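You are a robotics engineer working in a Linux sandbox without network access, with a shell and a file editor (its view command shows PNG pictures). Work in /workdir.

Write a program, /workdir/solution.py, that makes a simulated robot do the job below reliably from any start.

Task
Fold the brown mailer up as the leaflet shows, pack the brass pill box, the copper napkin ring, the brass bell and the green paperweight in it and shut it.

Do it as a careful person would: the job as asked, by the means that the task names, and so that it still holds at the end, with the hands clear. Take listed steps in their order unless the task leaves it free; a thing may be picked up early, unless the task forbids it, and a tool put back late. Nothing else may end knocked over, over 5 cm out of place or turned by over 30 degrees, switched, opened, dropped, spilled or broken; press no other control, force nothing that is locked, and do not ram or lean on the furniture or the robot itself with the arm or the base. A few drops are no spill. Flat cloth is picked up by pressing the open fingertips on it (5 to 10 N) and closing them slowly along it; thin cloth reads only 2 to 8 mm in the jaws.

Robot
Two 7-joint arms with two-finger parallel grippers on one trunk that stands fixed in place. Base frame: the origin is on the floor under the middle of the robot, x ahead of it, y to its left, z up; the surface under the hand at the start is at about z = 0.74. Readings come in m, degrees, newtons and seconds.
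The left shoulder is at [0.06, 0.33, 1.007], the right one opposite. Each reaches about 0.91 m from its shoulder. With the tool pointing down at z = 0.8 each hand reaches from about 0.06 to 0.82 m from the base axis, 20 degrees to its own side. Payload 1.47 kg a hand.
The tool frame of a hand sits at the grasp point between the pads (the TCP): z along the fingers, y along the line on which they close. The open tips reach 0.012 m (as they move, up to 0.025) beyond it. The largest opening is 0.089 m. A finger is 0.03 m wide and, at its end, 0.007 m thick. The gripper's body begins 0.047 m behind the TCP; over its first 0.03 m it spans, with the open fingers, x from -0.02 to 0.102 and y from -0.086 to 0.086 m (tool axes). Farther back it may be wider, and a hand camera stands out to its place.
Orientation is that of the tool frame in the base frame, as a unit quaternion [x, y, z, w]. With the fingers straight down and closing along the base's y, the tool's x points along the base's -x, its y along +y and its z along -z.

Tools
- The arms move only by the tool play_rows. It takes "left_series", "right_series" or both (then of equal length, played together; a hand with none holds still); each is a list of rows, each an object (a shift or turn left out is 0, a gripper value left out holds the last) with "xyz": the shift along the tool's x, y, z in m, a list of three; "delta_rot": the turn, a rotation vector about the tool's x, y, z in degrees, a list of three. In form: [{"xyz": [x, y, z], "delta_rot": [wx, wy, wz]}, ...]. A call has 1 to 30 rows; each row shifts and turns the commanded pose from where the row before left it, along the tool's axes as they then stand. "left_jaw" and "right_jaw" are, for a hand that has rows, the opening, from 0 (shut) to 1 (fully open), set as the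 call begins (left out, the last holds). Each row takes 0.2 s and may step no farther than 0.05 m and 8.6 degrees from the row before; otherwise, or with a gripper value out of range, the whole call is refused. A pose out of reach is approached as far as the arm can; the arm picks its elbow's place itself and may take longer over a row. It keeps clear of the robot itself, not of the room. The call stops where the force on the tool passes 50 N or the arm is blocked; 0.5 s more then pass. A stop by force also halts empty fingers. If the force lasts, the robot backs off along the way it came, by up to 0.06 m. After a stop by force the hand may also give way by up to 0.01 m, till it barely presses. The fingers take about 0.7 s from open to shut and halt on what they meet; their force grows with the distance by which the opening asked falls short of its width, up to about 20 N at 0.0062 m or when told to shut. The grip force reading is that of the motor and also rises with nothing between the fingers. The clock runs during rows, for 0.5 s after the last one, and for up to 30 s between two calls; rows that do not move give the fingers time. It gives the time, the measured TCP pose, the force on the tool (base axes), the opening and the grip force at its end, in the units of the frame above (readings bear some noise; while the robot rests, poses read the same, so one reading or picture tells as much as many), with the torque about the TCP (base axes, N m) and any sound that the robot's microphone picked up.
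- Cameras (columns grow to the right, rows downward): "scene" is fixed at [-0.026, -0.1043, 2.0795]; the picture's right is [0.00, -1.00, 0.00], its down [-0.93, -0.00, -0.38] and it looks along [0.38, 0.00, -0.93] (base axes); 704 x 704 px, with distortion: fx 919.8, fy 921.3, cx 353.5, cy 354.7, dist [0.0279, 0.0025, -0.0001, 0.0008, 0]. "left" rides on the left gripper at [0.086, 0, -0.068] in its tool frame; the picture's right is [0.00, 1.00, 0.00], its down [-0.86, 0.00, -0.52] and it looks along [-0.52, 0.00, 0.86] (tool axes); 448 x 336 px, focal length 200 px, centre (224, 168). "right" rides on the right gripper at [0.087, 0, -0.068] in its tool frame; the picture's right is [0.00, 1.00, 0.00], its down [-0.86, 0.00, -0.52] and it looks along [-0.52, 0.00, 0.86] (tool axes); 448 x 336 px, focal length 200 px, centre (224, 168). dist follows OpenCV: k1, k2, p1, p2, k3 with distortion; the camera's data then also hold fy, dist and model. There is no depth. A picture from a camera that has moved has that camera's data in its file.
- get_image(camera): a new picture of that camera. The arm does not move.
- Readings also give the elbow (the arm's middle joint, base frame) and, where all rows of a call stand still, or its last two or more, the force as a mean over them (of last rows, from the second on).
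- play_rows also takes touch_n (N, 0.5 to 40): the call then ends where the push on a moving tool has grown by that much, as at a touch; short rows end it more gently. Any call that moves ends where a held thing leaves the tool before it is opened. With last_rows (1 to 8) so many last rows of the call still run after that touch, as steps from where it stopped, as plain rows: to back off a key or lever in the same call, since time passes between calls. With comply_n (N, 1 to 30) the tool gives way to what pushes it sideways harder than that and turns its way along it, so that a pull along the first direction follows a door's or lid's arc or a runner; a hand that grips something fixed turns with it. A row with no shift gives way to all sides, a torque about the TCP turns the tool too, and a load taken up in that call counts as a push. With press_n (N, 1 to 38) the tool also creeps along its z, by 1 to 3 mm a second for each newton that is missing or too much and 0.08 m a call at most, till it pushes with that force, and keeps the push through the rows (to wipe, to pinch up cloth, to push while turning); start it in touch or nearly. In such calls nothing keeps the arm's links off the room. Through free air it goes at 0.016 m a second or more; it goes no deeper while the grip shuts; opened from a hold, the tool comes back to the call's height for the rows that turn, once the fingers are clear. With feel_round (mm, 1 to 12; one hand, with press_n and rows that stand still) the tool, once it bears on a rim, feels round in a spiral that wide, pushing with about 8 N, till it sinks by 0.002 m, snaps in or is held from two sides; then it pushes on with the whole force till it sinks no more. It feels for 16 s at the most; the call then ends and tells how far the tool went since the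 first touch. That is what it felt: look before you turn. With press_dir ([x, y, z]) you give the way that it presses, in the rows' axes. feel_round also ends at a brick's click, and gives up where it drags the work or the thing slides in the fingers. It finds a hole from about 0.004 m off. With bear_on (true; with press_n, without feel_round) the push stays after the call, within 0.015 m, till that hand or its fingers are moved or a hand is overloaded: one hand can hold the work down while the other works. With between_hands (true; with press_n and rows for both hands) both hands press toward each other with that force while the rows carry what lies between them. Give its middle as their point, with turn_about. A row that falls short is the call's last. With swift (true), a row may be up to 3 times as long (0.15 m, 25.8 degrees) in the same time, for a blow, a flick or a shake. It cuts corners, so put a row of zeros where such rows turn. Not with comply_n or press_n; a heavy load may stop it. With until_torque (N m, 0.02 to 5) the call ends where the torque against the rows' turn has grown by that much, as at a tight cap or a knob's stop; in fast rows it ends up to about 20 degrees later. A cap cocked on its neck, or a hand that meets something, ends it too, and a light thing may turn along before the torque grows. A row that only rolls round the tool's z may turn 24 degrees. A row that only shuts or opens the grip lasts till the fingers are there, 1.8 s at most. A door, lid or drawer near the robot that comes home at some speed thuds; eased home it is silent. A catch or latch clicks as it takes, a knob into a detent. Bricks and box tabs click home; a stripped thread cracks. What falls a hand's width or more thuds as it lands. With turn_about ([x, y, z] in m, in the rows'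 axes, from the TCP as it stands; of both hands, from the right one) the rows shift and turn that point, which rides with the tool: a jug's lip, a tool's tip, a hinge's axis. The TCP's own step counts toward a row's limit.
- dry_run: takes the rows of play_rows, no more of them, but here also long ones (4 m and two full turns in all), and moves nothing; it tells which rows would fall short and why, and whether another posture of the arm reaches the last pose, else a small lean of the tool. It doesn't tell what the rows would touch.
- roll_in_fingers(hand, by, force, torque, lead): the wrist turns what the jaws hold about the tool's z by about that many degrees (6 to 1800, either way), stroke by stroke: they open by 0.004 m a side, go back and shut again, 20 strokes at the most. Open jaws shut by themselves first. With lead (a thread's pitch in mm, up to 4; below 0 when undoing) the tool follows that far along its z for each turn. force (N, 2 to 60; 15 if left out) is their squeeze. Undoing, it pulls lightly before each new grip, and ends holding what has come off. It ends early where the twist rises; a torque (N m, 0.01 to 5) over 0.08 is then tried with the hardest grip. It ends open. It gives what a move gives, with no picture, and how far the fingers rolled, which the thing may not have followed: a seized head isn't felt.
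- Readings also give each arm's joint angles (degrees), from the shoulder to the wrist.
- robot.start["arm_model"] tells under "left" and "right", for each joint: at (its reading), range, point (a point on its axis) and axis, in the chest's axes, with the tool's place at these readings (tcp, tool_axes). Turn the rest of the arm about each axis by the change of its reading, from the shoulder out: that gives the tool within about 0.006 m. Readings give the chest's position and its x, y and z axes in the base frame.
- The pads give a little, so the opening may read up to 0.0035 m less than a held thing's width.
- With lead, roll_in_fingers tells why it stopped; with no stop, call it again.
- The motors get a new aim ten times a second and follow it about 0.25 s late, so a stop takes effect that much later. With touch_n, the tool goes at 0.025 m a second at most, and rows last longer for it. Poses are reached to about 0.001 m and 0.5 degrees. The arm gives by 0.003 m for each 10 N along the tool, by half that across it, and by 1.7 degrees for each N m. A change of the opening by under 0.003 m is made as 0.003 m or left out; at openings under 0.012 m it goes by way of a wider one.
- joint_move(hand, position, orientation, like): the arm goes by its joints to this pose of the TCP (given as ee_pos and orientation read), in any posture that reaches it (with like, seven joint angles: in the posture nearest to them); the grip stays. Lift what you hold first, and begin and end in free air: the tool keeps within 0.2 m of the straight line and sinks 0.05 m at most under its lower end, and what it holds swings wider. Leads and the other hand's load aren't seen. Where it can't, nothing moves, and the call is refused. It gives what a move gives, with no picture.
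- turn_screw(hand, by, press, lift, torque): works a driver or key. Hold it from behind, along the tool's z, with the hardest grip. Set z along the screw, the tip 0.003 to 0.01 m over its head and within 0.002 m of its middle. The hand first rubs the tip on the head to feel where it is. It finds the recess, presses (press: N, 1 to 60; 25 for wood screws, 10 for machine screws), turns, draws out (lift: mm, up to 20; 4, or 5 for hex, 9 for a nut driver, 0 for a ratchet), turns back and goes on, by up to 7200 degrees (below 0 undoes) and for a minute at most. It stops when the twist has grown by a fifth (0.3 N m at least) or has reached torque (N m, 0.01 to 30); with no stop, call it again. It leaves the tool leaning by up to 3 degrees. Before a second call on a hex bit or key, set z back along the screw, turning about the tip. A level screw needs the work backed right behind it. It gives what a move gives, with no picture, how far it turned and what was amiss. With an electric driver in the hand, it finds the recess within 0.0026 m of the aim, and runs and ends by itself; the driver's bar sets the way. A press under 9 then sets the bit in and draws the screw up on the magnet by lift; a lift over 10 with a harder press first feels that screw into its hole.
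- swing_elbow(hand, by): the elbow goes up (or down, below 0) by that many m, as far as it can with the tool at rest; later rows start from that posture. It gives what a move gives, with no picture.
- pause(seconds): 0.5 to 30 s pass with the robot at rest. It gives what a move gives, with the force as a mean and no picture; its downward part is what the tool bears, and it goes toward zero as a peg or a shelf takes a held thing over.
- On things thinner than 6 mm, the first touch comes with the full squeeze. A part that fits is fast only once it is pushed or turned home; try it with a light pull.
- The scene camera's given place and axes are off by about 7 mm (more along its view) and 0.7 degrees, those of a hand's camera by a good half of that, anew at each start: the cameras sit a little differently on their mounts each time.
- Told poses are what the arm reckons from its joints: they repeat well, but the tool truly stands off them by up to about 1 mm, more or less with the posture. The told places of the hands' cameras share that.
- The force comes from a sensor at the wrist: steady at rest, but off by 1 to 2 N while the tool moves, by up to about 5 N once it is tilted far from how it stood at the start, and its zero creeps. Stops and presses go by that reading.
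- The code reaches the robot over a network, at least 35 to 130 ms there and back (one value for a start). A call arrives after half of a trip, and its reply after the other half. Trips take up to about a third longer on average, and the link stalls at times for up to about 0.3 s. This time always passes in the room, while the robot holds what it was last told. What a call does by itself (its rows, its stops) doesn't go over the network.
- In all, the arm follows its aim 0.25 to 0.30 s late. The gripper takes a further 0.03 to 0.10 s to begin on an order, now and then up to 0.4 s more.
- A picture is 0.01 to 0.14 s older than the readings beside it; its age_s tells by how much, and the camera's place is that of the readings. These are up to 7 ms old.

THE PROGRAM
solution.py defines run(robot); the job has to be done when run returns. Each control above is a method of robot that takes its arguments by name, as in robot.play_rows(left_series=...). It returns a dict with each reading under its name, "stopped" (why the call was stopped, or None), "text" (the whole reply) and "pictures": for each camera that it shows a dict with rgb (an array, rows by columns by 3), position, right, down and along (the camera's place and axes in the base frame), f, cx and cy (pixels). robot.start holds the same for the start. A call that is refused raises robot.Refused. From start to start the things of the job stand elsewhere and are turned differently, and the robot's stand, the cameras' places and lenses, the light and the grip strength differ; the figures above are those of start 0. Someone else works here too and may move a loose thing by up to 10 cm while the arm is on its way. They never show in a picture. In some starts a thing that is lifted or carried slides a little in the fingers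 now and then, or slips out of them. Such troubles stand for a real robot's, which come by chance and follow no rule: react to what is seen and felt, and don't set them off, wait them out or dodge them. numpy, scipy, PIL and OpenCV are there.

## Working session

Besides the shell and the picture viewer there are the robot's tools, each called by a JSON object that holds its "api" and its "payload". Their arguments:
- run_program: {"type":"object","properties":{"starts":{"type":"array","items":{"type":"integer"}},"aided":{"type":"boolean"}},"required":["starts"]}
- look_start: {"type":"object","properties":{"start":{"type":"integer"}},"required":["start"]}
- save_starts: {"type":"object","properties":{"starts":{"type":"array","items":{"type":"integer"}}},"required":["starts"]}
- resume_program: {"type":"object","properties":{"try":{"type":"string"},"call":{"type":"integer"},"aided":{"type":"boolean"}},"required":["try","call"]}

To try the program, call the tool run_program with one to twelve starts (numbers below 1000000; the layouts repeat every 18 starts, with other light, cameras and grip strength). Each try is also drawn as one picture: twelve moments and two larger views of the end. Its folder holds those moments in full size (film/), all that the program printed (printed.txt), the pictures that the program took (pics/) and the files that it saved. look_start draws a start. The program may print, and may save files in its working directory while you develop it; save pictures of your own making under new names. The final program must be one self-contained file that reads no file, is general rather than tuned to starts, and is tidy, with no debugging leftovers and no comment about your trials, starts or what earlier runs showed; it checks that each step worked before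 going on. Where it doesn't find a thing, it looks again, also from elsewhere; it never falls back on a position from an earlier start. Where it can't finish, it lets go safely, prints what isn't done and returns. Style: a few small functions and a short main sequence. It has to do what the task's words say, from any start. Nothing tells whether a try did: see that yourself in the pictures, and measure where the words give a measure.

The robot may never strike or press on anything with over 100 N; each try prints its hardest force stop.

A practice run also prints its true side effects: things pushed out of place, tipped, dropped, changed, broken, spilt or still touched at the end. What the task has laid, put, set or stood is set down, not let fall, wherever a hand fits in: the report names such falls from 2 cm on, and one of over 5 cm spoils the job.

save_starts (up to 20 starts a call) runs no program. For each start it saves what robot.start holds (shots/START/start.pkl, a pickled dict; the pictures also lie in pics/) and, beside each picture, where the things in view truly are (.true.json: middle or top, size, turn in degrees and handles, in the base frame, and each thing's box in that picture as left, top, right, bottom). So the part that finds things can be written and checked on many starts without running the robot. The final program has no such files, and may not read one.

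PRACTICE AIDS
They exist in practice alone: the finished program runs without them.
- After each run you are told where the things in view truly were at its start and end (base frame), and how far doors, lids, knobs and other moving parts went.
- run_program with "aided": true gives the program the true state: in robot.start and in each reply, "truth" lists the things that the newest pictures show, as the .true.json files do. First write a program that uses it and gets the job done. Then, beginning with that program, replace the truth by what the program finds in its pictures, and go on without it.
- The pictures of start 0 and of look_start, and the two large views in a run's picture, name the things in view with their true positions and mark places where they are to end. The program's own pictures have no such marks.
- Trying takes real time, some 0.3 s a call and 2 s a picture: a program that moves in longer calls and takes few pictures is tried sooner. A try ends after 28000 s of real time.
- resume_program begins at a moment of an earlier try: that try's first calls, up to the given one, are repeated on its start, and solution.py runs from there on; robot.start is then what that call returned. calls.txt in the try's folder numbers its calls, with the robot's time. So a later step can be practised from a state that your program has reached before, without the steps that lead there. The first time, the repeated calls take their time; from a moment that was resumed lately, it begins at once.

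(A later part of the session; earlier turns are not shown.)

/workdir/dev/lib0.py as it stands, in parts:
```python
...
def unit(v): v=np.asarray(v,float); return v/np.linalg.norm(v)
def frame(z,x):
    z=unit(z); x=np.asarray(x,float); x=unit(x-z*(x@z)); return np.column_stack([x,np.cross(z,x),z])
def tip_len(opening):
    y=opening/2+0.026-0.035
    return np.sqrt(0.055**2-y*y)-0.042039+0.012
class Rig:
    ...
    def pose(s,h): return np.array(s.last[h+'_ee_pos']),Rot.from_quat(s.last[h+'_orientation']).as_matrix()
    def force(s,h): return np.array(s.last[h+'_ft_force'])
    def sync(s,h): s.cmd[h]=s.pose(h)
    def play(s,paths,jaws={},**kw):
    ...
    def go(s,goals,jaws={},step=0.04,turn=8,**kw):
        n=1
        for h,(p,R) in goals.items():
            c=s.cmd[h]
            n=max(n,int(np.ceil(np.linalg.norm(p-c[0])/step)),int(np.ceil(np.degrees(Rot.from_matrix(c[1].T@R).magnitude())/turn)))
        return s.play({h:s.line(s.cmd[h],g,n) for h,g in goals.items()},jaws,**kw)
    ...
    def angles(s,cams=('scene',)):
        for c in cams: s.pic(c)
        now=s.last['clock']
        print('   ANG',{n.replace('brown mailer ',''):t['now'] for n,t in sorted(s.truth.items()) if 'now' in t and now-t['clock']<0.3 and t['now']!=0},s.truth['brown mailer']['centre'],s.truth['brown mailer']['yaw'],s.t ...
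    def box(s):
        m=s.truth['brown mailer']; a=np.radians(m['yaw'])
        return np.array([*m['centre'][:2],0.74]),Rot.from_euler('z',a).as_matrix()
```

```bash
cd /workdir; grep -i -E "stop|short|allow" runs/003_start7/printed.txt | head -20; cat > dev/mont.py <<'E'
import sys,glob
from PIL import Image,ImageDraw
# usage: mont.py out cols width files...
out,cols,w=sys.argv[1],int(sys.argv[2]),int(sys.argv[3]); fs=sys.argv[4:]
ims=[Image.open(f).convert('RGB') for f in fs]
h=max(int(w*i.height/i.width) for i in ims)
M=Image.new('RGB',(cols*w,h*((len(ims)+cols-1)//cols)))
for j,(i,f) in enumerate(zip(ims,fs)):
    i=i.resize((w,int(w*i.height/i.width)),Image.LANCZOS); ImageDraw.Draw(i).text((3,3),f.split('/')[-1],fill=(255,255,0)); M.paste(i,((j%cols)*w,(j//cols)*h))
M.save(out)
E
python3 dev/mont.py /tmp/a.png 3 600 $(ls runs/003_start7/pics/*left.png | tail -n +2)
```

```text
   stopped: stopped in row 16 (left hand): the arm was blocked; the commanded pose is now the measured one
left joints allow a turn about the tool's z of: [40.0, -340.0]
stops so far: 1
stopped in row 16 (left hand): the arm was blocked; the commanded pose is now the measured one
right hand out of reach, approached as far as the arm can: row 12 (row 12: joint 7 at its end (1 is at the shoulder); short by 0.0 m and 8.0 degrees)
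right joints allow a turn about the tool's z of: [350.0, 0.0]
stops so far: 1
   stopped: stopped in row 3 (left hand): the arm was blocked; the commanded pose is now the measured one
left joints allow a turn about the tool's z of: [30.0, -340.0]
stops so far: 2
stopped in row 3 (left hand): the arm was blocked; the commanded pose is now the measured one
right joints allow a turn about the tool's z of: [350.0, 0.0]
stops so far: 2
left joints allow a turn about the tool's z of: [30.0, -340.0]
stops so far: 2
right joints allow a turn about the tool's z of: [310.0, -90.0]
stops so far: 2
left joints allow a turn about the tool's z of: [10.0, -350.0]
stops so far: 2
left joints allow a turn about the tool's z of: [70.0, -320.0]
```

View /tmp/a.png

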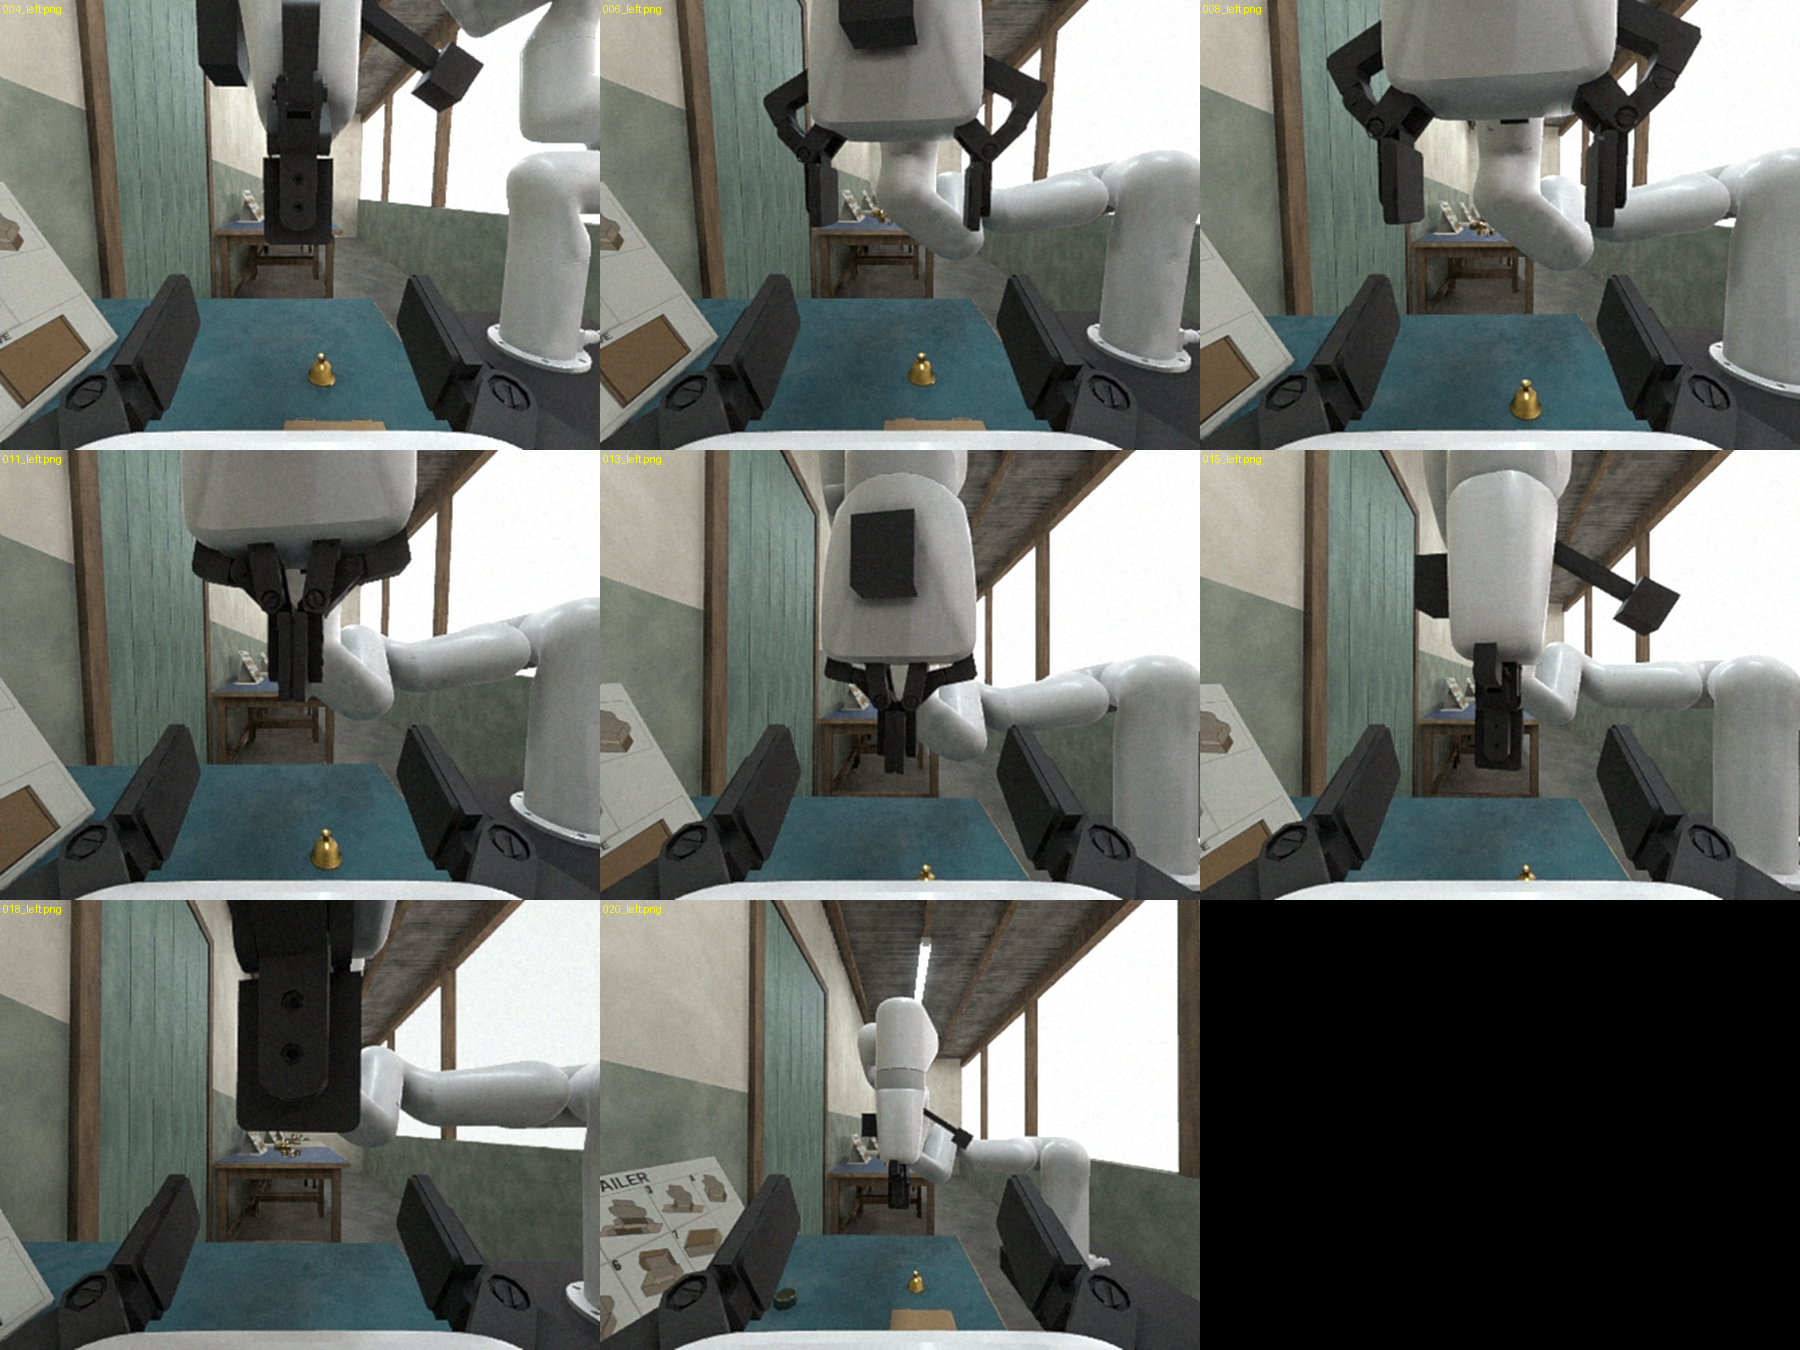

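```bash
cd /workdir; cat >> dev/lib0.py <<'E'
def sd(a): return np.sin(np.radians(a))
def cd(a): return np.cos(np.radians(a))
class Lab(Rig):
    def __init__(s,robot):
        super().__init__(robot); s.c,s.M=s.box(); s.off={'left':np.zeros(3),'right':np.zeros(3)}
    def P(s,h,p,z=(0,0,-1),x=(0,-1,0),op=0,off=(0,0,0)):
        R=s.M@frame(z,x); o=np.array(off)/1000+[0,0,tip_len(op/1000)]; s.off[h]=o
        return s.c+s.M@np.array(p)/1000-R@o,R
    def pt(s,h):
        p,R=s.pose(h); return s.M.T@(p+R@s.off[h]-s.c)*1000
    def F(s,h): return s.M.T@s.force(h)
    def show(s,h,tag=''):
        p,R=s.pose(h); print(tag,h,'pt',s.pt(h).round(1),'err',(s.M.T@(p-s.cmd[h][0])*1000).round(1),'F',s.F(h).round(1),'op',s.last[h+'_opening'],'t',s.last['clock'])
        for l in s.last['text'].split('\n'):
            if 'reach' in l or 'sound' in l or 'hear' in l or 'click' in l: print('     !',l)
    def mv(s,h,p,z=(0,0,-1),x=(0,-1,0),op=0,off=(0,0,0),jaw=None,tag=None,**kw):
        r=s.go({h:s.P(h,p,z,x,op,off)},{} if jaw is None else {h:jaw/1000},**kw)
        if tag is not None: s.show(h,tag)
        return r
    def hold(s,h,n=15): s.play({h:[s.cmd[h]]*8},press_n=n,bear_on=True)
    def jaw(s,h,op,n=3): s.play({h:[s.cmd[h]]*n},{h:op/1000})
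E
cat > dev/e3.py <<'E'
def run(robot):
    g=Lab(robot)
    L=dict(z=(sd(25),0,-cd(25)),x=(0,-1,0))
    g.mv('left',(-50,30,40),**L,jaw=0,tag='')
    g.mv('left',(-50,30,-5),**L,touch_n=3,tag='')
    g.hold('left',20); g.show('left')
    # open gripper, closing line along v, camera to the right
    t=12
    A=dict(z=(0,sd(t),-cd(t)),x=(1,0,0),op=50,off=(0,25,0))
    g.mv('right',(60,-125,60),**A,jaw=50,tag='')
    print(g.last['text'])
    g.mv('right',(60,-125,-5),**A,touch_n=3,tag='table')
    w=g.pt('right')[2]+0.3
    g.mv('right',(60,-125,w),**A,tag='')
    for v in np.arange(-120,-110,1):
        g.mv('right',(60,v,w),**A,tag=v)
        if g.F('right')[1]<-4: break
    r=-59-v
    for a in range(4,41,4):
        g.mv('right',(60,-59-r*cd(a),w+r*sd(a)),**A,step=0.003,tag=a)
        if a in(12,24): g.angles(('right',))
    g.angles(('scene','left','right'))
E
cat dev/lib0.py dev/e3.py > solution.py
```

```text
(no output)
```

{"api": "run_program", "payload": {"starts": [7], "aided": true}}

```text
start 7: the program ran to its end; ended at 32 s after 31 calls; force stops 0; side effects: order box is still touched; picture: runs/004_start7/film.png
truly, at the start (base frame, m): brown mailer middle [0.412, 0.024, 0.741], turned -91.0 degrees; brass pill box middle [0.402, 0.344, 0.751], turned -30.0 degrees; brown mailer inside top [0.416, 0.024, 0.743], turned -91.0 degrees; copper napkin ring middle [0.633, 0.324, 0.753], turned 86.0 degrees; brass bell middle [0.414, -0.265, 0.756], turned -72.0 degrees; green paperweight middle [0.666, -0.212, 0.749], turned 12.0 degrees; brown mailer right inner wall middle [0.408, -0.162, 0.741], turned to 0.0 degrees (shut 90.0, open 0.0); brown mailer right wall top middle [0.409, -0.131, 0.741], turned to 0.0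 degrees (shut 90.0, open 0.0); brown mailer right outer wall middle [0.41, -0.098, 0.741], turned to -0.0 degrees (shut 90.0, open 0.0); brown mailer right back ear middle [0.496, -0.093, 0.741], turned to 0.0 degrees (shut 90.0, open 0.0); brown mailer right front ear middle [0.323, -0.09, 0.741], turned to -0.0 degrees (shut 90.0, open 0.0); brown mailer right lid wing middle [0.586, -0.082, 0.741], turned to 0.0 degrees (shut 90.0, open 0.0); brown mailer back wall middle [0.5, 0.023, 0.741], turned to -0.0 degrees (shut 90.0, open 0.0); brown mailer front wall middle [0.324, 0.026, 0.741], turned to 0.0 degrees (shut 90.0, open 0.0); brown mailer left inner wall middle [0.415, 0.211, 0.741], turned to 0.0 degrees (shut 90.0, open 0.0); brown mailer lid middle [0.586, 0.021, 0.741], turned to -0.0 degrees (shut 90.0, open 0.0)
truly, at the end (base frame, m): brown mailer middle [0.414, 0.021, 0.741], turned -91.0 degrees; brass pill box middle [0.402, 0.344, 0.751], turned -30.0 degrees; brown mailer inside top [0.418, 0.021, 0.743], turned -91.0 degrees; copper napkin ring middle [0.633, 0.324, 0.753], turned 86.0 degrees; green paperweight middle [0.666, -0.212, 0.749], turned 12.0 degrees; brown mailer left outer wall middle [0.416, 0.143, 0.742], turned to 0.0 degrees (shut 90.0, open 0.0); brown mailer front wall middle [0.326, 0.022, 0.742], turned to 0.0 degrees (shut 90.0, open 0.0); brown mailer left back ear middle [0.502, 0.135, 0.742], turned to 0.0 degrees (shut 90.0, open 0.0); brown mailer right front ear middle [0.325, -0.094, 0.742], turned to 0.0 degrees (shut 90.0, open 0.0); brown mailer back wall middle [0.502, 0.019, 0.741], turned to 0.0 degrees (shut 90.0, open 0.0); brown mailer left wall top middle [0.416, 0.176, 0.742], turned to -0.0 degrees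 (shut 90.0, open 0.0); brown mailer right outer wall middle [0.411, -0.102, 0.742], turned to 0.0 degrees (shut 90.0, open 0.0); brown mailer left front ear middle [0.329, 0.138, 0.742], turned to 0.0 degrees (shut 90.0, open 0.0); brown mailer left inner wall middle [0.417, 0.207, 0.742], turned to -0.0 degrees (shut 90.0, open 0.0); brown mailer right wall top middle [0.411, -0.134, 0.742], turned to 0.0 degrees (shut 90.0, open 0.0); brown mailer left lid wing middle [0.591, 0.121, 0.742], turned to 0.0 degrees (shut 90.0, open 0.0)
truly, parts that move: brown mailer right inner wall turns from 90 (shut) to 0 (open) degrees: 0 at the start, 0 to 0 on the way, 0 at the end; brown mailer right wall top turns from 90 (shut) to 0 (open) degrees: 0 at the start, 0 to 0 on the way, 0 at the end; brown mailer right outer wall turns from 90 (shut) to 0 (open) degrees: -0 at the start, -0 to -0 on the way, 0 at the end; brown mailer right back ear turns from 90 (shut) to 0 (open) degrees: 0 at the start, 0 to 0 on the way, 0 at the end; brown mailer right front ear turns from 90 (shut) to 0 (open) degrees: -0 at the start, -0 to -0 on the way, 0 at the end; brown mailer right lid wing turns from 90 (shut) to 0 (open) degrees: 0 at the start, 0 to 0 on the way, 0 at the end; brown mailer back wall turns from 90 (shut) to 0 (open) degrees: -0 at the start, -0 to -0 on the way, 0 at the end; brown mailer front wall turns from 90 (shut) to 0 (open) degrees: 0 at the start, 0 to 0 on the way, 0 at the end
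47.8, -53.0, 42.1, -175.2]
right_elbow: [0.1689, -0.376, 1.2799]
right joints allow a turn about the tool's z of: [360.0, -10.0]
chest position: [-0.0003, -0.0002, 1.0069]
chest axes: [[1.0, 0.0, 0.0004], [0.0, 1.0, 0.0], [-0.0004, 0.0, 1.0]]
   stopped: stopped in row 2 (right hand): the force on the tool changed by as much as was asked; the commanded pose now lies on the row's line, as far along as the tool got
table right pt [  60.2 -124.9    1.7] err [0. 0. 0.] F [0.5 0.7 1.7] op 0.05 t 13.5
 right pt [  60.3 -125.6    1.8] err [ 0.3 -0.5 -0.3] F [ 0.5  0.1 -0.1] op 0.05 t 14.3
-120 right pt [  59.1 -120.6    2.2] err [-0.9 -0.5  0.1] F [ 0.1 -0.1  0.5] op 0.05 t 15.1
-119 right pt [  59.7 -120.2    2.1] err [-0.3 -1.1 -0. ] F [ 0.3 -0.2 -0.1] op 0.05 t 15.9
-118 right pt [  59.3 -118.6    2. ] err [-0.8 -0.4 -0.1] F [ 0.  -0.7  0.3] op 0.05 t 16.7
-117 right pt [  59.8 -117.4    1.7] err [-0.3 -0.3 -0.4] F [ 0.2 -0.3  0.3] op 0.05 t 17.5
-116 right pt [  59.5 -116.6    2. ] err [-0.5 -0.5 -0.1] F [0.3 0.1 0.4] op 0.05 t 18.3
-115 right pt [  59.6 -115.5    2.2] err [-0.4 -0.4  0.1] F [0.3 0.4 0.3] op 0.05 t 19.1
-114 right pt [  59.9 -114.2    2.1] err [-0.1 -0.1 -0. ] F [0.3 0.  0.3] op 0.05 t 19.9
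-113 right pt [  59.7 -113.4    2. ] err [-0.3 -0.2 -0.1] F [0.1 0.2 0.4] op 0.05 t 20.6
-112 right pt [  59.9 -112.3    2.1] err [-0.2 -0.2 -0. ] F [-0.   0.1  0.4] op 0.05 t 21.4
-111 right pt [  59.8 -111.4    2. ] err [-0.2 -0.3 -0.1] F [-0.4  0.1  0.6] op 0.05 t 22.2
4 right pt [  60.  -110.8    5.6] err [-0.   0.1 -0.1] F [ 0.1 -0.3  0.2] op 0.05 t 23.2
8 right pt [  59.7 -110.4    9.2] err [-0.3  0.2 -0.1] F [0.2 0.1 0.4] op 0.05 t 24.2
12 right pt [  59.8 -109.9   12.8] err [-0.2  0.1 -0.1] F [ 0.4 -0.2  0. ] op 0.05 t 25.2
   ANG {} [0.413, 0.021, 0.741] -91.0 0
16 right pt [  59.7 -109.2   16.5] err [-0.3 -0.   0.1] F [ 0.5 -0.1 -0.1] op 0.05 t 26.2
20 right pt [  59.5 -108.8   19.6] err [-0.5 -0.8 -0.3] F [-0.1 -0.4 -0.2] op 0.05 t 27.2
24 right pt [  59.5 -106.3   23.1] err [-0.5  0.4 -0.2] F [0.1 0.1 0. ] op 0.05 t 28.2
   ANG {} [0.413, 0.021, 0.741] -91.0 0
28 right pt [  59.6 -105.9   26.6] err [-0.4 -0.8  0.1] F [ 0.3 -0.1  0.2] op 0.05 t 29.2
32 right pt [  60.1 -102.8   28.9] err [ 0.1  0.5 -0.8] F [-0.   0.2  0. ] op 0.05 t 30.2
36 right pt [  59.7 -101.2   32.7] err [-0.3  0.   0. ] F [0.4 0.2 0.5] op 0.05 t 31.2
40 right pt [ 60.  -99.5  35. ] err [-0.  -0.5 -0.5] F [0.4 0.4 0.2] op 0.05 t 32.2
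   ANG {} [0.414, 0.021, 0.741] -91.0 0
```

```bash
cd /workdir; head -12 runs/004_start7/printed.txt; python3 dev/mont.py /tmp/a.png 3 600 $(ls runs/004_start7/pics/*.png | tail -n +4) runs/004_start7/film/06*
```

```text
 left pt [-49.9  28.8  40.2] err [ 0.1 -1.1  0.2] F [ 0.3 -0.6  0.3] op 0.0 t 2.5
   stopped: stopped in row 2 (left hand): the force on the tool changed by as much as was asked; the commanded pose now lies on the row's line, as far along as the tool got
 left pt [-49.4  29.4   4.9] err [0. 0. 0.] F [-0.2 -0.6  1.3] op 0.0 t 4.9
 left pt [-46.4  30.8   3.6] err [ 3.   1.3 -1.4] F [-6.3 -3.1 18.3] op 0.0 t 7.1
 right pt [  60.5 -125.6   60. ] err [ 0.5 -0.6  0. ] F [0.6 0.2 0.5] op 0.05 t 10.2
clock: 10.2
left_ee_pos: [0.4438, 0.0801, 0.7655]
left_orientation: [0.008, 0.976, -0.217, 0.0]
left_ft_force: [-3.2, 5.9, 18.5]
left_still pressing with: 20
left_torque: [0.03, 0.1, -0.02]
left_opening: 0.0
```

View /tmp/a.png

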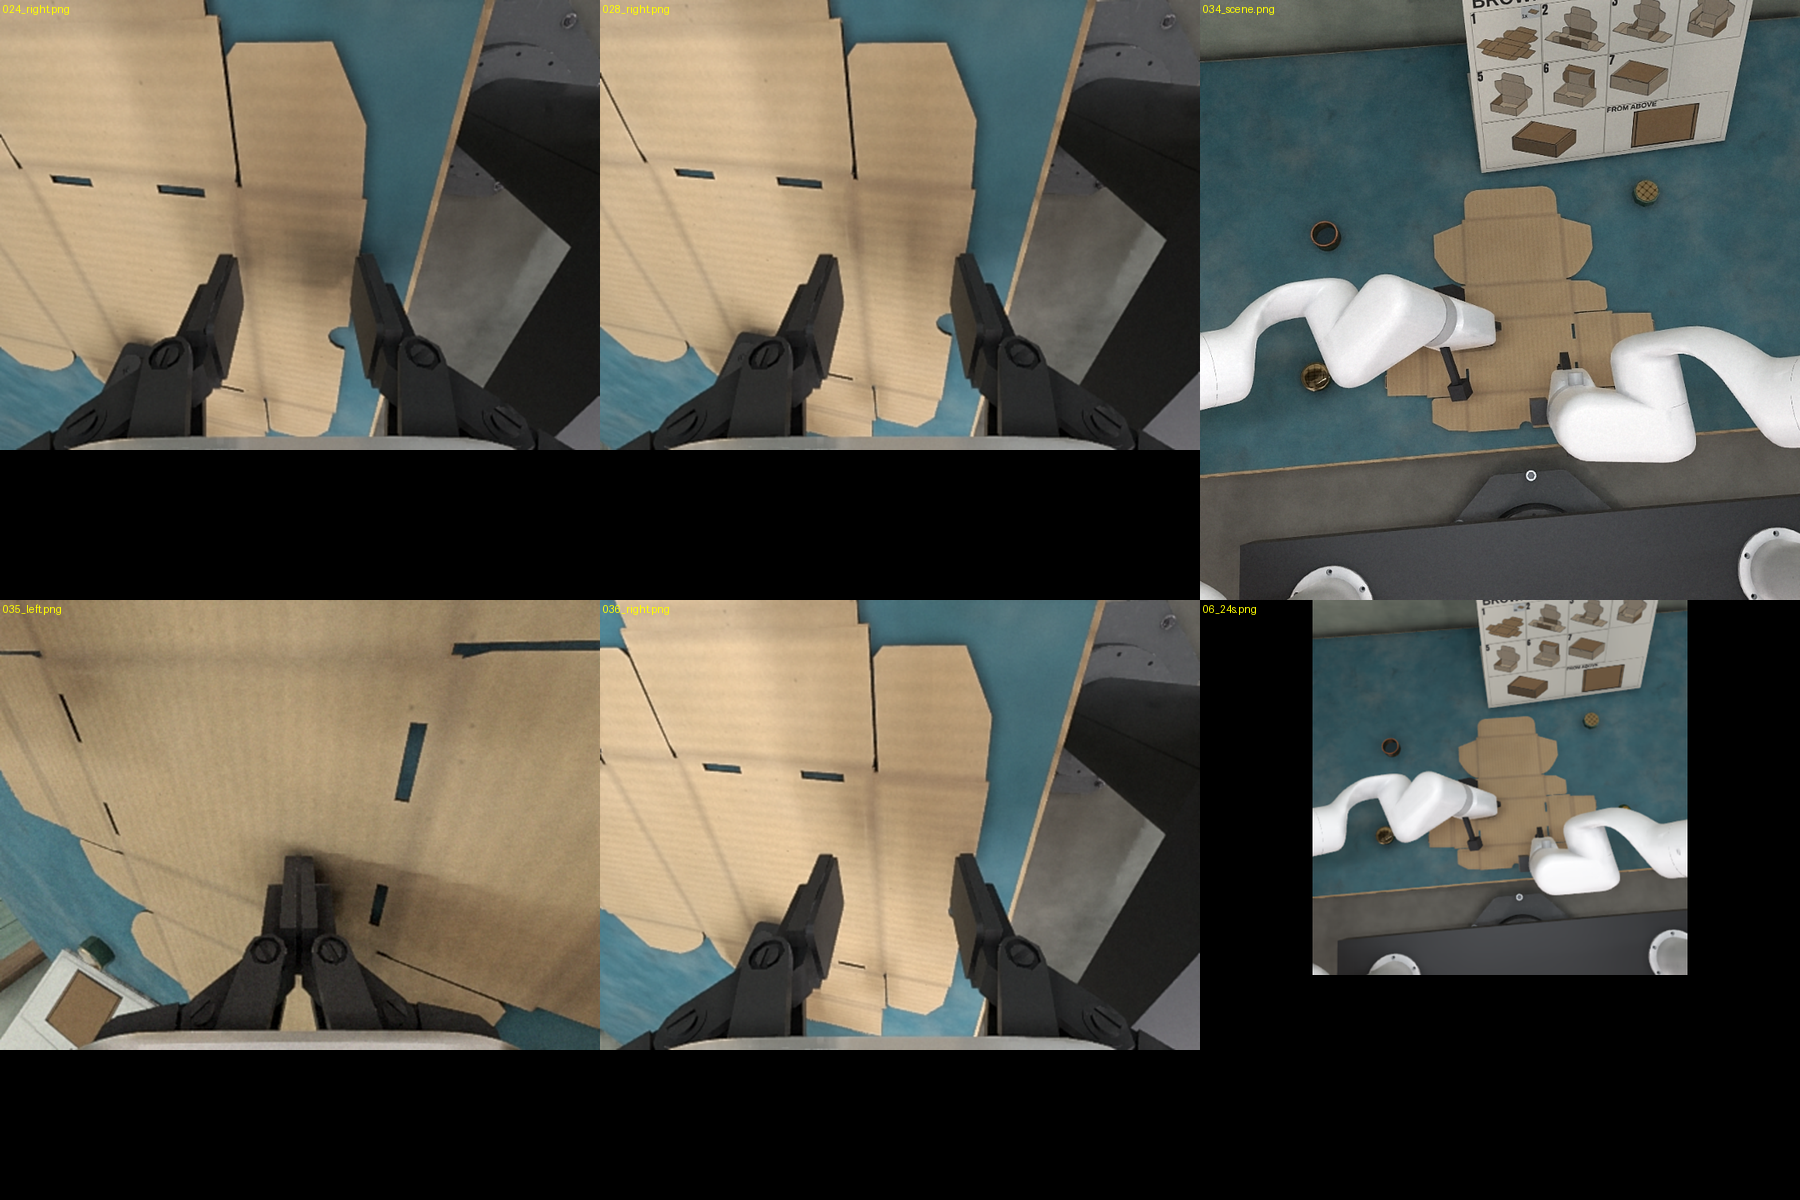

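```bash
cd /workdir; sed -i 's/    def hold(s,h,n=15): .*/    def hold(s,h,n=15): s.play({h:[s.cmd[h]]*8},press_n=n,bear_on=True,press_dir=(s.cmd[h][1].T@-UP).tolist())/; s/print(.   stopped:.,rep\[.stopped.\])/print("   stopped:",rep["stopped"][:90]) if "as was asked" not in rep["stopped"] else 0/' dev/lib0.py
cat > dev/e4.py <<'E'
def run(robot):
    g=Lab(robot)
    L=dict(z=(sd(25),0,-cd(25)),x=(0,-1,0))
    g.mv('left',(-50,30,40),**L,jaw=0)
    g.mv('left',(-50,30,-5),**L,touch_n=3,tag='')
    g.hold('left',20); g.show('left')
    t=5
    A=dict(z=(0,sd(t),-cd(t)),x=(1,0,0),op=70,off=(0,35,0))
    g.mv('right',(60,-125,60),**A,jaw=70)
    for v in [-125,-119,-118,-117,-116,-115,-114,-113,-112,-111,-109,-105,-100]:
        g.mv('right',(60,v,8),**A)
        g.mv('right',(60,v,-5),**A,touch_n=2,step=0.001,tag=v)
        g.mv('right',(60,v,8),**A)
    g.angles(('right',))
    g.mv('right',(60,-125,8),**A)
    g.mv('right',(60,-125,-5),**A,touch_n=2,step=0.001,tag='table')
    w=g.pt('right')[2]-0.3
    for v in np.arange(-120,-105,1):
        g.mv('right',(60,v,w),**A,tag=v)
        if g.F('right')[1]<-6: break
    r=-59-v
    for a in range(4,41,4):
        g.mv('right',(60,-59-r*cd(a),w+r*sd(a)),**A,step=0.003,tag=a)
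        if a in(12,24): g.angles(('right',))
    g.angles(('right',))
E
cat dev/lib0.py dev/e4.py > solution.py
```

```text
(no output)
```

{"api": "run_program", "payload": {"starts": [7], "aided": true}}

```text
start 7: the program ran to its end; ended at 86 s after 72 calls; force stops 0; side effects: order box is still touched; picture: runs/005_start7/film.png
truly, at the start (base frame, m): brown mailer middle [0.412, 0.024, 0.741], turned -91.0 degrees; brass pill box middle [0.402, 0.344, 0.751], turned -30.0 degrees; brown mailer inside top [0.416, 0.024, 0.743], turned -91.0 degrees; copper napkin ring middle [0.633, 0.324, 0.753], turned 86.0 degrees; brass bell middle [0.414, -0.265, 0.756], turned -72.0 degrees; green paperweight middle [0.666, -0.212, 0.749], turned 12.0 degrees; brown mailer right inner wall middle [0.408, -0.162, 0.741], turned to 0.0 degrees (shut 90.0, open 0.0); brown mailer right wall top middle [0.409, -0.131, 0.741], turned to 0.0 degrees (shut 90.0, open 0.0); brown mailer right outer wall middle [0.41, -0.098, 0.741], turned to -0.0 degrees (shut 90.0, open 0.0); brown mailer right back ear middle [0.496, -0.093, 0.741], turned to 0.0 degrees (shut 90.0, open 0.0); brown mailer right front ear middle [0.323, -0.09, 0.741], turned to -0.0 degrees (shut 90.0, open 0.0); brown mailer right lid wing middle [0.586, -0.082, 0.741], turned to 0.0 degrees (shut 90.0, open 0.0); brown mailer back wall middle [0.5, 0.023, 0.741], turned to -0.0 degrees (shut 90.0, open 0.0); brown mailer front wall middle [0.324, 0.026, 0.741], turned to 0.0 degrees (shut 90.0, open 0.0); brown mailer left inner wall middle [0.415, 0.211, 0.741], turned to 0.0 degrees (shut 90.0, open 0.0); brown mailer lid middle [0.586, 0.021, 0.741], turned to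 -0.0 degrees (shut 90.0, open 0.0)
truly, at the end (base frame, m): brown mailer middle [0.415, 0.023, 0.741], turned -90.0 degrees; brass pill box middle [0.402, 0.344, 0.751], turned -30.0 degrees; brown mailer inside top [0.419, 0.023, 0.743], turned -90.0 degrees; copper napkin ring middle [0.633, 0.324, 0.753], turned 86.0 degrees; brass bell middle [0.414, -0.265, 0.756], turned -72.0 degrees; green paperweight middle [0.666, -0.212, 0.749], turned 12.0 degrees; brown mailer left outer wall middle [0.415, 0.145, 0.742], turned to 0.0 degrees (shut 90.0, open 0.0); brown mailer front wall middle [0.327, 0.023, 0.742], turned to 0.8 degrees (shut 90.0, open 0.0); brown mailer right front ear middle [0.327, -0.093, 0.742], turned to 0.0 degrees (shut 90.0, open 0.0); brown mailer left back ear middle [0.502, 0.139, 0.742], turned to 0.0 degrees (shut 90.0, open 0.0); brown mailer back wall middle [0.503, 0.023, 0.741], turned to 0.0 degrees (shut 90.0, open 0.0); brown mailer left wall top middle [0.415, 0.178, 0.742], turned to -0.0 degrees (shut 90.0, open 0.0); brown mailer right outer wall middle [0.414, -0.1, 0.742], turned to 0.0 degrees (shut 90.0, open 0.0); brown mailer right wall top middle [0.414, -0.132, 0.742], turned to 0.0 degrees (shut 90.0, open 0.0); brown mailer left front ear middle [0.328, 0.139, 0.742], turned to 0.0 degrees (shut 90.0, open 0.0); brown mailer left inner wall middle [0.415, 0.21, 0.742], turned to -0.0 degrees (shut 90.0, open 0.0)
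truly, parts that move: brown mailer right inner wall turns from 90 (shut) to 0 (open) degrees: 0 at the start, 0 to 0 on the way, 0 at the end; brown mailer right wall top turns from 90 (shut) to 0 (open) degrees: 0 at the start, 0 to 0 on the way, 0 at the end; brown mailer right outer wall turns from 90 (shut) to 0 (open) degrees: -0 at the start, -0 to -0 on the way, 0 at the end; brown mailer right back ear turns from 90 (shut) to 0 (open) degrees: 0 at the start, 0 to 0 on the way, 0 at the end; brown mailer right front ear turns from 90 (shut) to 0 (open) degrees: -0 at the start, -0 to -0 on the way, 0 at the end; brown mailer right lid wing turns from 90 (shut) to 0 (open) degrees: 0 at the start, 0 to 0 on the way, 0 at the end; brown mailer back wall turns from 90 (shut) to 0 (open) degrees: -0 at the start, -0 to -0 on the way, 0 at the end; brown mailer front wall turns from 90 (shut) to 0 (open) degrees: 0 at the start, 0 to 2 on the way, 0.8 at the end
 err [0. 0. 0.] F [0.1 0.5 0.6] op 0.07 t 57.8
-100 right pt [  60.5 -100.2    3.3] err [0. 0. 0.] F [-0.   0.5  0.1] op 0.07 t 61.4
   ANG {} [0.412, 0.024, 0.741] -91.0 0
table right pt [  60.1 -125.7    0.5] err [0. 0. 0.] F [-0.4 -0.3  0.5] op 0.07 t 65.7
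-120 right pt [  60.2 -119.8    0.4] err [0.3 0.3 0.1] F [ 0.1 -0.4  1.6] op 0.07 t 66.5
-119 right pt [  60.4 -118.4    0.3] err [0.5 0.6 0.1] F [ 0.2 -1.   2.8] op 0.0704 t 67.3
-118 right pt [  60.4 -117.2    0.6] err [0.6 0.8 0.4] F [-0.   0.6  0.8] op 0.07 t 68.0
-117 right pt [  60.4 -117.     0.5] err [0.5 0.1 0.2] F [-0.2 -0.9  2.3] op 0.0704 t 68.8
-116 right pt [  59.7 -114.9    0.5] err [-0.2  1.1  0.3] F [ 0.2 -0.3  0.9] op 0.07 t 69.6
-115 right pt [  59.8 -114.8    0.5] err [-0.2  0.3  0.2] F [-0.2 -1.3  2.6] op 0.0704 t 70.4
-114 right pt [  60.1 -113.     0.5] err [0.2 1.1 0.2] F [ 0.5 -0.7  0.6] op 0.07 t 71.2
-113 right pt [  60.1 -112.9    0.4] err [0.1 0.2 0.1] F [ 0.4 -1.7  2.2] op 0.0704 t 72.0
-112 right pt [  60.1 -112.3    0.4] err [ 0.2 -0.2  0.1] F [ 0.2 -2.8  0.7] op 0.0704 t 72.8
-111 right pt [  60.4 -111.9    0.4] err [ 0.5 -0.8  0.1] F [-0.  -3.2  0.7] op 0.0704 t 73.6
-110 right pt [  60.5 -111.4    0.1] err [ 0.5 -1.3 -0.3] F [ 1.5 -4.7  1.4] op 0.0708 t 74.3
-109 right pt [  60.5 -111.4    0.1] err [ 0.5 -2.2 -0.3] F [ 1.8 -5.1  1.8] op 0.0713 t 75.1
-108 right pt [  60.5 -110.8    0. ] err [ 0.5 -2.6 -0.4] F [ 2.  -6.1  2.3] op 0.0713 t 75.9
4 right pt [  61.3 -109.9    2.4] err [ 1.2 -1.9 -1.4] F [ 1.3 -4.8 -0.1] op 0.0708 t 76.9
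8 right pt [  59.6 -105.9    6.8] err [-0.2  1.6 -0.2] F [-0.   0.1  0.4] op 0.07 t 77.9
12 right pt [  59.5 -106.     9.9] err [-0.3  0.9 -0.5] F [0.2 0.1 0.4] op 0.07 t 78.9
   ANG {'front wall': 0.8} [0.415, 0.023, 0.741] -90.0 0
16 right pt [  60.5 -105.2   13.5] err [ 0.6  0.9 -0.2] F [0.1 0.1 0.2] op 0.07 t 79.9
20 right pt [  59.8 -103.7   16.5] err [-0.1  1.3 -0.5] F [-0.4 -0.  -0.1] op 0.07 t 80.9
24 right pt [  59.9 -102.7   20.1] err [ 0.  1. -0.] F [0.5 0.2 0.1] op 0.07 t 81.9
   ANG {'front wall': 0.8} [0.415, 0.023, 0.741] -90.0 0
28 right pt [  59.9 -100.7   23.3] err [-0.   1.5  0.1] F [-0.1 -0.2  0.2] op 0.07 t 82.9
32 right pt [ 60.2 -99.   25.8] err [ 0.4  1.5 -0.4] F [-0.1 -0.   0.1] op 0.07 t 83.9
36 right pt [ 60.6 -97.5  29.2] err [0.7 1.1 0.2] F [-0.1  0.3  0.4] op 0.07 t 84.9
40 right pt [ 60.4 -95.3  31.7] err [0.6 1.2 0. ] F [-0.1 -0.1  0.3] op 0.07 t 85.9
   ANG {'front wall': 0.8} [0.415, 0.023, 0.741] -90.0 0
```

```bash
cd /workdir; head -22 $(ls -d runs/*|tail -1)/printed.txt
```

```text
 left pt [-49.4  29.4   4.9] err [0. 0. 0.] F [-0.2 -0.6  1.3] op 0.0 t 4.9
 left pt [-49.3  29.5   3.5] err [ 0.   0.  -1.5] F [-4.  -4.7 19.7] op 0.0 t 7.1
-125 right pt [  59.6 -126.     0.5] err [0. 0. 0.] F [-0.   0.6  0.3] op 0.07 t 13.9
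-119 right pt [  60.1 -118.9    0.5] err [0. 0. 0.] F [0.3 0.3 0.4] op 0.07 t 18.2
-118 right pt [  60.5 -117.6    0.5] err [0. 0. 0.] F [-0.2  0.2  0.5] op 0.07 t 22.6
-117 right pt [  60.1 -117.4    0.2] err [0. 0. 0.] F [0.6 0.3 0.9] op 0.07 t 26.7
-116 right pt [  59.8 -116.2    0.4] err [0. 0. 0.] F [0.1 0.4 0. ] op 0.07 t 30.9
-115 right pt [  60.  -115.7    0.5] err [0. 0. 0.] F [0.5 0.4 1.7] op 0.07 t 35.1
-114 right pt [  60.2 -113.7    0.4] err [0. 0. 0.] F [0.6 0.2 0.8] op 0.07 t 39.2
-113 right pt [  60.  -112.3    2.5] err [0. 0. 0.] F [-0.   0.1  0.1] op 0.07 t 43.0
-112 right pt [  59.7 -113.1    2.7] err [0. 0. 0.] F [0.1 0.1 0.6] op 0.07 t 46.9
-111 right pt [  60.4 -111.1    3.2] err [0. 0. 0.] F [ 0.2 -0.1  0.4] op 0.07 t 50.6
-109 right pt [  59.5 -108.8    3.6] err [0. 0. 0.] F [0.4 0.4 0.9] op 0.07 t 54.2
-105 right pt [  59.8 -105.1    3.6] err [0. 0. 0.] F [0.1 0.5 0.6] op 0.07 t 57.8
-100 right pt [  60.5 -100.2    3.3] err [0. 0. 0.] F [-0.   0.5  0.1] op 0.07 t 61.4
   ANG {} [0.412, 0.024, 0.741] -91.0 0
table right pt [  60.1 -125.7    0.5] err [0. 0. 0.] F [-0.4 -0.3  0.5] op 0.07 t 65.7
-120 right pt [  60.2 -119.8    0.4] err [0.3 0.3 0.1] F [ 0.1 -0.4  1.6] op 0.07 t 66.5
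-119 right pt [  60.4 -118.4    0.3] err [0.5 0.6 0.1] F [ 0.2 -1.   2.8] op 0.0704 t 67.3
-118 right pt [  60.4 -117.2    0.6] err [0.6 0.8 0.4] F [-0.   0.6  0.8] op 0.07 t 68.0
-117 right pt [  60.4 -117.     0.5] err [0.5 0.1 0.2] F [-0.2 -0.9  2.3] op 0.0704 t 68.8
-116 right pt [  59.7 -114.9    0.5] err [-0.2  1.1  0.3] F [ 0.2 -0.3  0.9] op 0.07 t 69.6
```

```bash
cd /workdir; cat > dev/e5.py <<'E'
def run(robot):
    g=Lab(robot)
    L=dict(z=unit((sd(25),-sd(15),-cd(25))),x=(-1,0,0))
    g.mv('left',(0,45,40),**L,jaw=0)
    g.mv('left',(0,45,-5),**L,touch_n=3,tag='')
    g.hold('left',30); g.show('left')
    t=3.5
    A=dict(z=(0,sd(t),-cd(t)),x=(1,0,0),op=88.8,off=(0,44.4,0))
    u=30
    g.mv('right',(u,-125,60),**A,jaw=88.8,tag='')
    for k in range(3):
        g.mv('right',(u,-122,10),**A)
        g.mv('right',(u,-122,-5),**A,touch_n=2,step=0.002,tag='table')
        w=g.pt('right')[2]
        g.mv('right',(u,-105,w),**A,touch_n=5,step=0.001,tag='edge')
        v=g.pt('right')[1]
        d=(g.cmd['right'][1].T@g.M[:,1]).tolist()
        g.play({'right':[g.cmd['right']]*4},press_n=10,press_dir=d); g.show('right','pressed')
        v=g.pt('right')[1]; r=-59-v
        g.sync('right')
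        g.play({'right':[g.P('right',(u,-59-r*cd(a),w+r*sd(a)),**A) for a in (0,0,0,2,5,9,13,17,21)]},press_n=10,press_dir=d); g.show('right','lifted')
        g.angles(('right',))
        g.sync('right')
        g.mv('right',(u,-122,20),**A,tag='back')
        g.angles(('right',))
E
cat dev/lib0.py dev/e5.py > solution.py
```

```text
(no output)
```

{"api": "run_program", "payload": {"starts": [7], "aided": true}}

```text
start 7: the program ran to its end; ended at 44 s after 28 calls; force stops 0; side effects: none; picture: runs/006_start7/film.png
truly, at the start (base frame, m): brown mailer middle [0.412, 0.024, 0.741], turned -91.0 degrees; brass pill box middle [0.402, 0.344, 0.751], turned -30.0 degrees; brown mailer inside top [0.416, 0.024, 0.743], turned -91.0 degrees; copper napkin ring middle [0.633, 0.324, 0.753], turned 86.0 degrees; brass bell middle [0.414, -0.265, 0.756], turned -72.0 degrees; green paperweight middle [0.666, -0.212, 0.749], turned 12.0 degrees; brown mailer right inner wall middle [0.408, -0.162, 0.741], turned to 0.0 degrees (shut 90.0, open 0.0); brown mailer right wall top middle [0.409, -0.131, 0.741], turned to 0.0 degrees (shut 90.0, open 0.0); brown mailer right outer wall middle [0.41, -0.098, 0.741], turned to -0.0 degrees (shut 90.0, open 0.0); brown mailer right back ear middle [0.496, -0.093, 0.741], turned to 0.0 degrees (shut 90.0, open 0.0); brown mailer right front ear middle [0.323, -0.09, 0.741], turned to -0.0 degrees (shut 90.0, open 0.0); brown mailer right lid wing middle [0.586, -0.082, 0.741], turned to 0.0 degrees (shut 90.0, open 0.0); brown mailer back wall middle [0.5, 0.023, 0.741], turned to -0.0 degrees (shut 90.0, open 0.0); brown mailer front wall middle [0.324, 0.026, 0.741], turned to 0.0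 degrees (shut 90.0, open 0.0); brown mailer left inner wall middle [0.415, 0.211, 0.741], turned to 0.0 degrees (shut 90.0, open 0.0); brown mailer lid middle [0.586, 0.021, 0.741], turned to -0.0 degrees (shut 90.0, open 0.0)
truly, at the end (base frame, m): brown mailer middle [0.447, 0.026, 0.742], turned -90.0 degrees; brass pill box middle [0.402, 0.344, 0.751], turned -30.0 degrees; brown mailer inside top [0.451, 0.026, 0.743], turned -90.0 degrees; copper napkin ring middle [0.633, 0.324, 0.753], turned 86.0 degrees; brass bell middle [0.414, -0.265, 0.756], turned -72.0 degrees; green paperweight middle [0.666, -0.212, 0.749], turned 12.0 degrees; brown mailer front wall middle [0.36, 0.025, 0.742], turned to -0.0 degrees (shut 90.0, open 0.0); brown mailer left outer wall middle [0.447, 0.148, 0.742], turned to -0.0 degrees (shut 90.0, open 0.0); brown mailer right front ear middle [0.361, -0.091, 0.742], turned to 0.0 degrees (shut 90.0, open 0.0); brown mailer left back ear middle [0.534, 0.142, 0.742], turned to 0.0 degrees (shut 90.0, open 0.0); brown mailer left wall top middle [0.447, 0.18, 0.742], turned to -0.0 degrees (shut 90.0, open 0.0); brown mailer back wall middle [0.536, 0.026, 0.742], turned to 0.0 degrees (shut 90.0, open 0.0); brown mailer left inner wall middle [0.447, 0.212, 0.742], turned to -0.0 degrees (shut 90.0, open 0.0); brown mailer left front ear middle [0.36, 0.141, 0.742], turned to 0.0 degrees (shut 90.0, open 0.0); brown mailer right outer wall middle [0.448, -0.097, 0.742], turned to 0.0 degrees (shut 90.0, open 0.0); brown mailer left lid wing middle [0.623, 0.129, 0.742], turned to 0.0 degrees (shut 90.0, open 0.0)
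truly, parts that move: brown mailer right inner wall turns from 90 (shut) to 0 (open) degrees: 0 at the start, 0 to 0 on the way, 0 at the end; brown mailer right wall top turns from 90 (shut) to 0 (open) degrees: 0 at the start, 0 to 0 on the way, -0 at the end; brown mailer right outer wall turns from 90 (shut) to 0 (open) degrees: -0 at the start, -0 to -0 on the way, 0 at the end; brown mailer right back ear turns from 90 (shut) to 0 (open) degrees: 0 at the start, 0 to 0 on the way, 0 at the end; brown mailer right front ear turns from 90 (shut) to 0 (open) degrees: -0 at the start, -0 to -0 on the way, 0 at the end; brown mailer right lid wing turns from 90 (shut) to 0 (open) degrees: 0 at the start, 0 to 0 on the way, 0 at the end; brown mailer back wall turns from 90 (shut) to 0 (open) degrees: -0 at the start, -0 to -0 on the way, 0 at the end; brown mailer front wall turns from 90 (shut) to 0 (open) degrees: 0 at the start, 0 to 0 on the way, -0 at the end
 left pt [-75.   68.2  85. ] err [-73.7  20.3  91.1] F [ 0.2  0.1 -0.1] op 0.0 t 3.9
     ! left hand out of reach, approached as far as the arm can: row 1 (row 1: joint 2, 7 at its end (1 is at the shoulder); short by 0.012 m and 0.0 degrees)
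 left pt [-75.   66.3  74.7] err [-73.7  18.4  80.8] F [ 0.1 -0.5  0.2] op 0.0 t 4.9
     ! left hand out of reach, approached as far as the arm can: row 2 (row 2: joint 2, 7 at its end (1 is at the shoulder); short by 0.0 m and 0.0 degrees)
 right pt [  30.1 -125.3   59.7] err [ 0.  -0.3 -0.2] F [ 1.3  0.2 -0.4] op 0.0888 t 8.0
table right pt [  29.6 -122.2    0.3] err [0. 0. 0.] F [0.3 0.  0.7] op 0.0888 t 11.0
edge right pt [  29.1 -104.     0. ] err [-0.8  1.  -0.3] F [0.1 0.4 0.7] op 0.0888 t 15.2
pressed right pt [ 29.6 -92.    0.2] err [-0.4 13.  -0.2] F [0.4 0.  0.9] op 0.0888 t 16.6
lifted right pt [ 30.5 -52.9  12. ] err [ 0.4 36.9  0. ] F [-0.   0.2  0.3] op 0.0888 t 19.0
   ANG {} [0.447, 0.026, 0.742] -90.0 0
back right pt [  30.  -122.7   19.3] err [ 0.1 -0.8 -0.5] F [-0.   0.3  0.3] op 0.0888 t 20.0
   ANG {} [0.447, 0.026, 0.742] -90.0 0
table right pt [  29.5 -122.8   -0.5] err [0. 0. 0.] F [0.1 0.5 0.6] op 0.0888 t 22.9
edge right pt [  29.8 -104.8   -0.6] err [-0.2  0.2 -0.3] F [-0.1 -1.5  2.8] op 0.0888 t 27.1
pressed right pt [ 29.3 -94.1  -0.6] err [-0.7 10.9 -0.3] F [ 0.6 -1.6  3. ] op 0.0888 t 28.5
lifted right pt [ 30.5 -56.8  11.9] err [ 0.4 35.  -0.1] F [0.2 0.3 0.4] op 0.0888 t 30.9
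   ANG {} [0.447, 0.026, 0.742] -90.0 0
back right pt [  30.1 -122.8   19. ] err [ 0.1 -0.9 -0.7] F [0.2 0.8 0.4] op 0.0888 t 31.9
   ANG {} [0.447, 0.026, 0.742] -90.0 0
table right pt [  30.1 -122.2   -0.4] err [0. 0. 0.] F [-0.1  0.6  0.6] op 0.0888 t 34.8
edge right pt [  29.7 -104.8   -0.5] err [-0.3  0.2 -0.1] F [ 0.1 -1.4  3.1] op 0.0888 t 39.0
pressed right pt [ 30.3 -95.   -0.5] err [ 0.3 10.  -0.2] F [ 0.4 -1.2  3.6] op 0.0888 t 40.4
lifted right pt [ 29.8 -57.   12.5] err [-0.3 35.6  0. ] F [0.4 0.6 0.5] op 0.0888 t 42.7
   ANG {} [0.447, 0.026, 0.742] -90.0 0
back right pt [  30.3 -122.4   19.1] err [ 0.3 -0.5 -0.6] F [ 0.1 -0.1  0.4] op 0.0888 t 43.8
   ANG {} [0.447, 0.026, 0.742] -90.0 0
```

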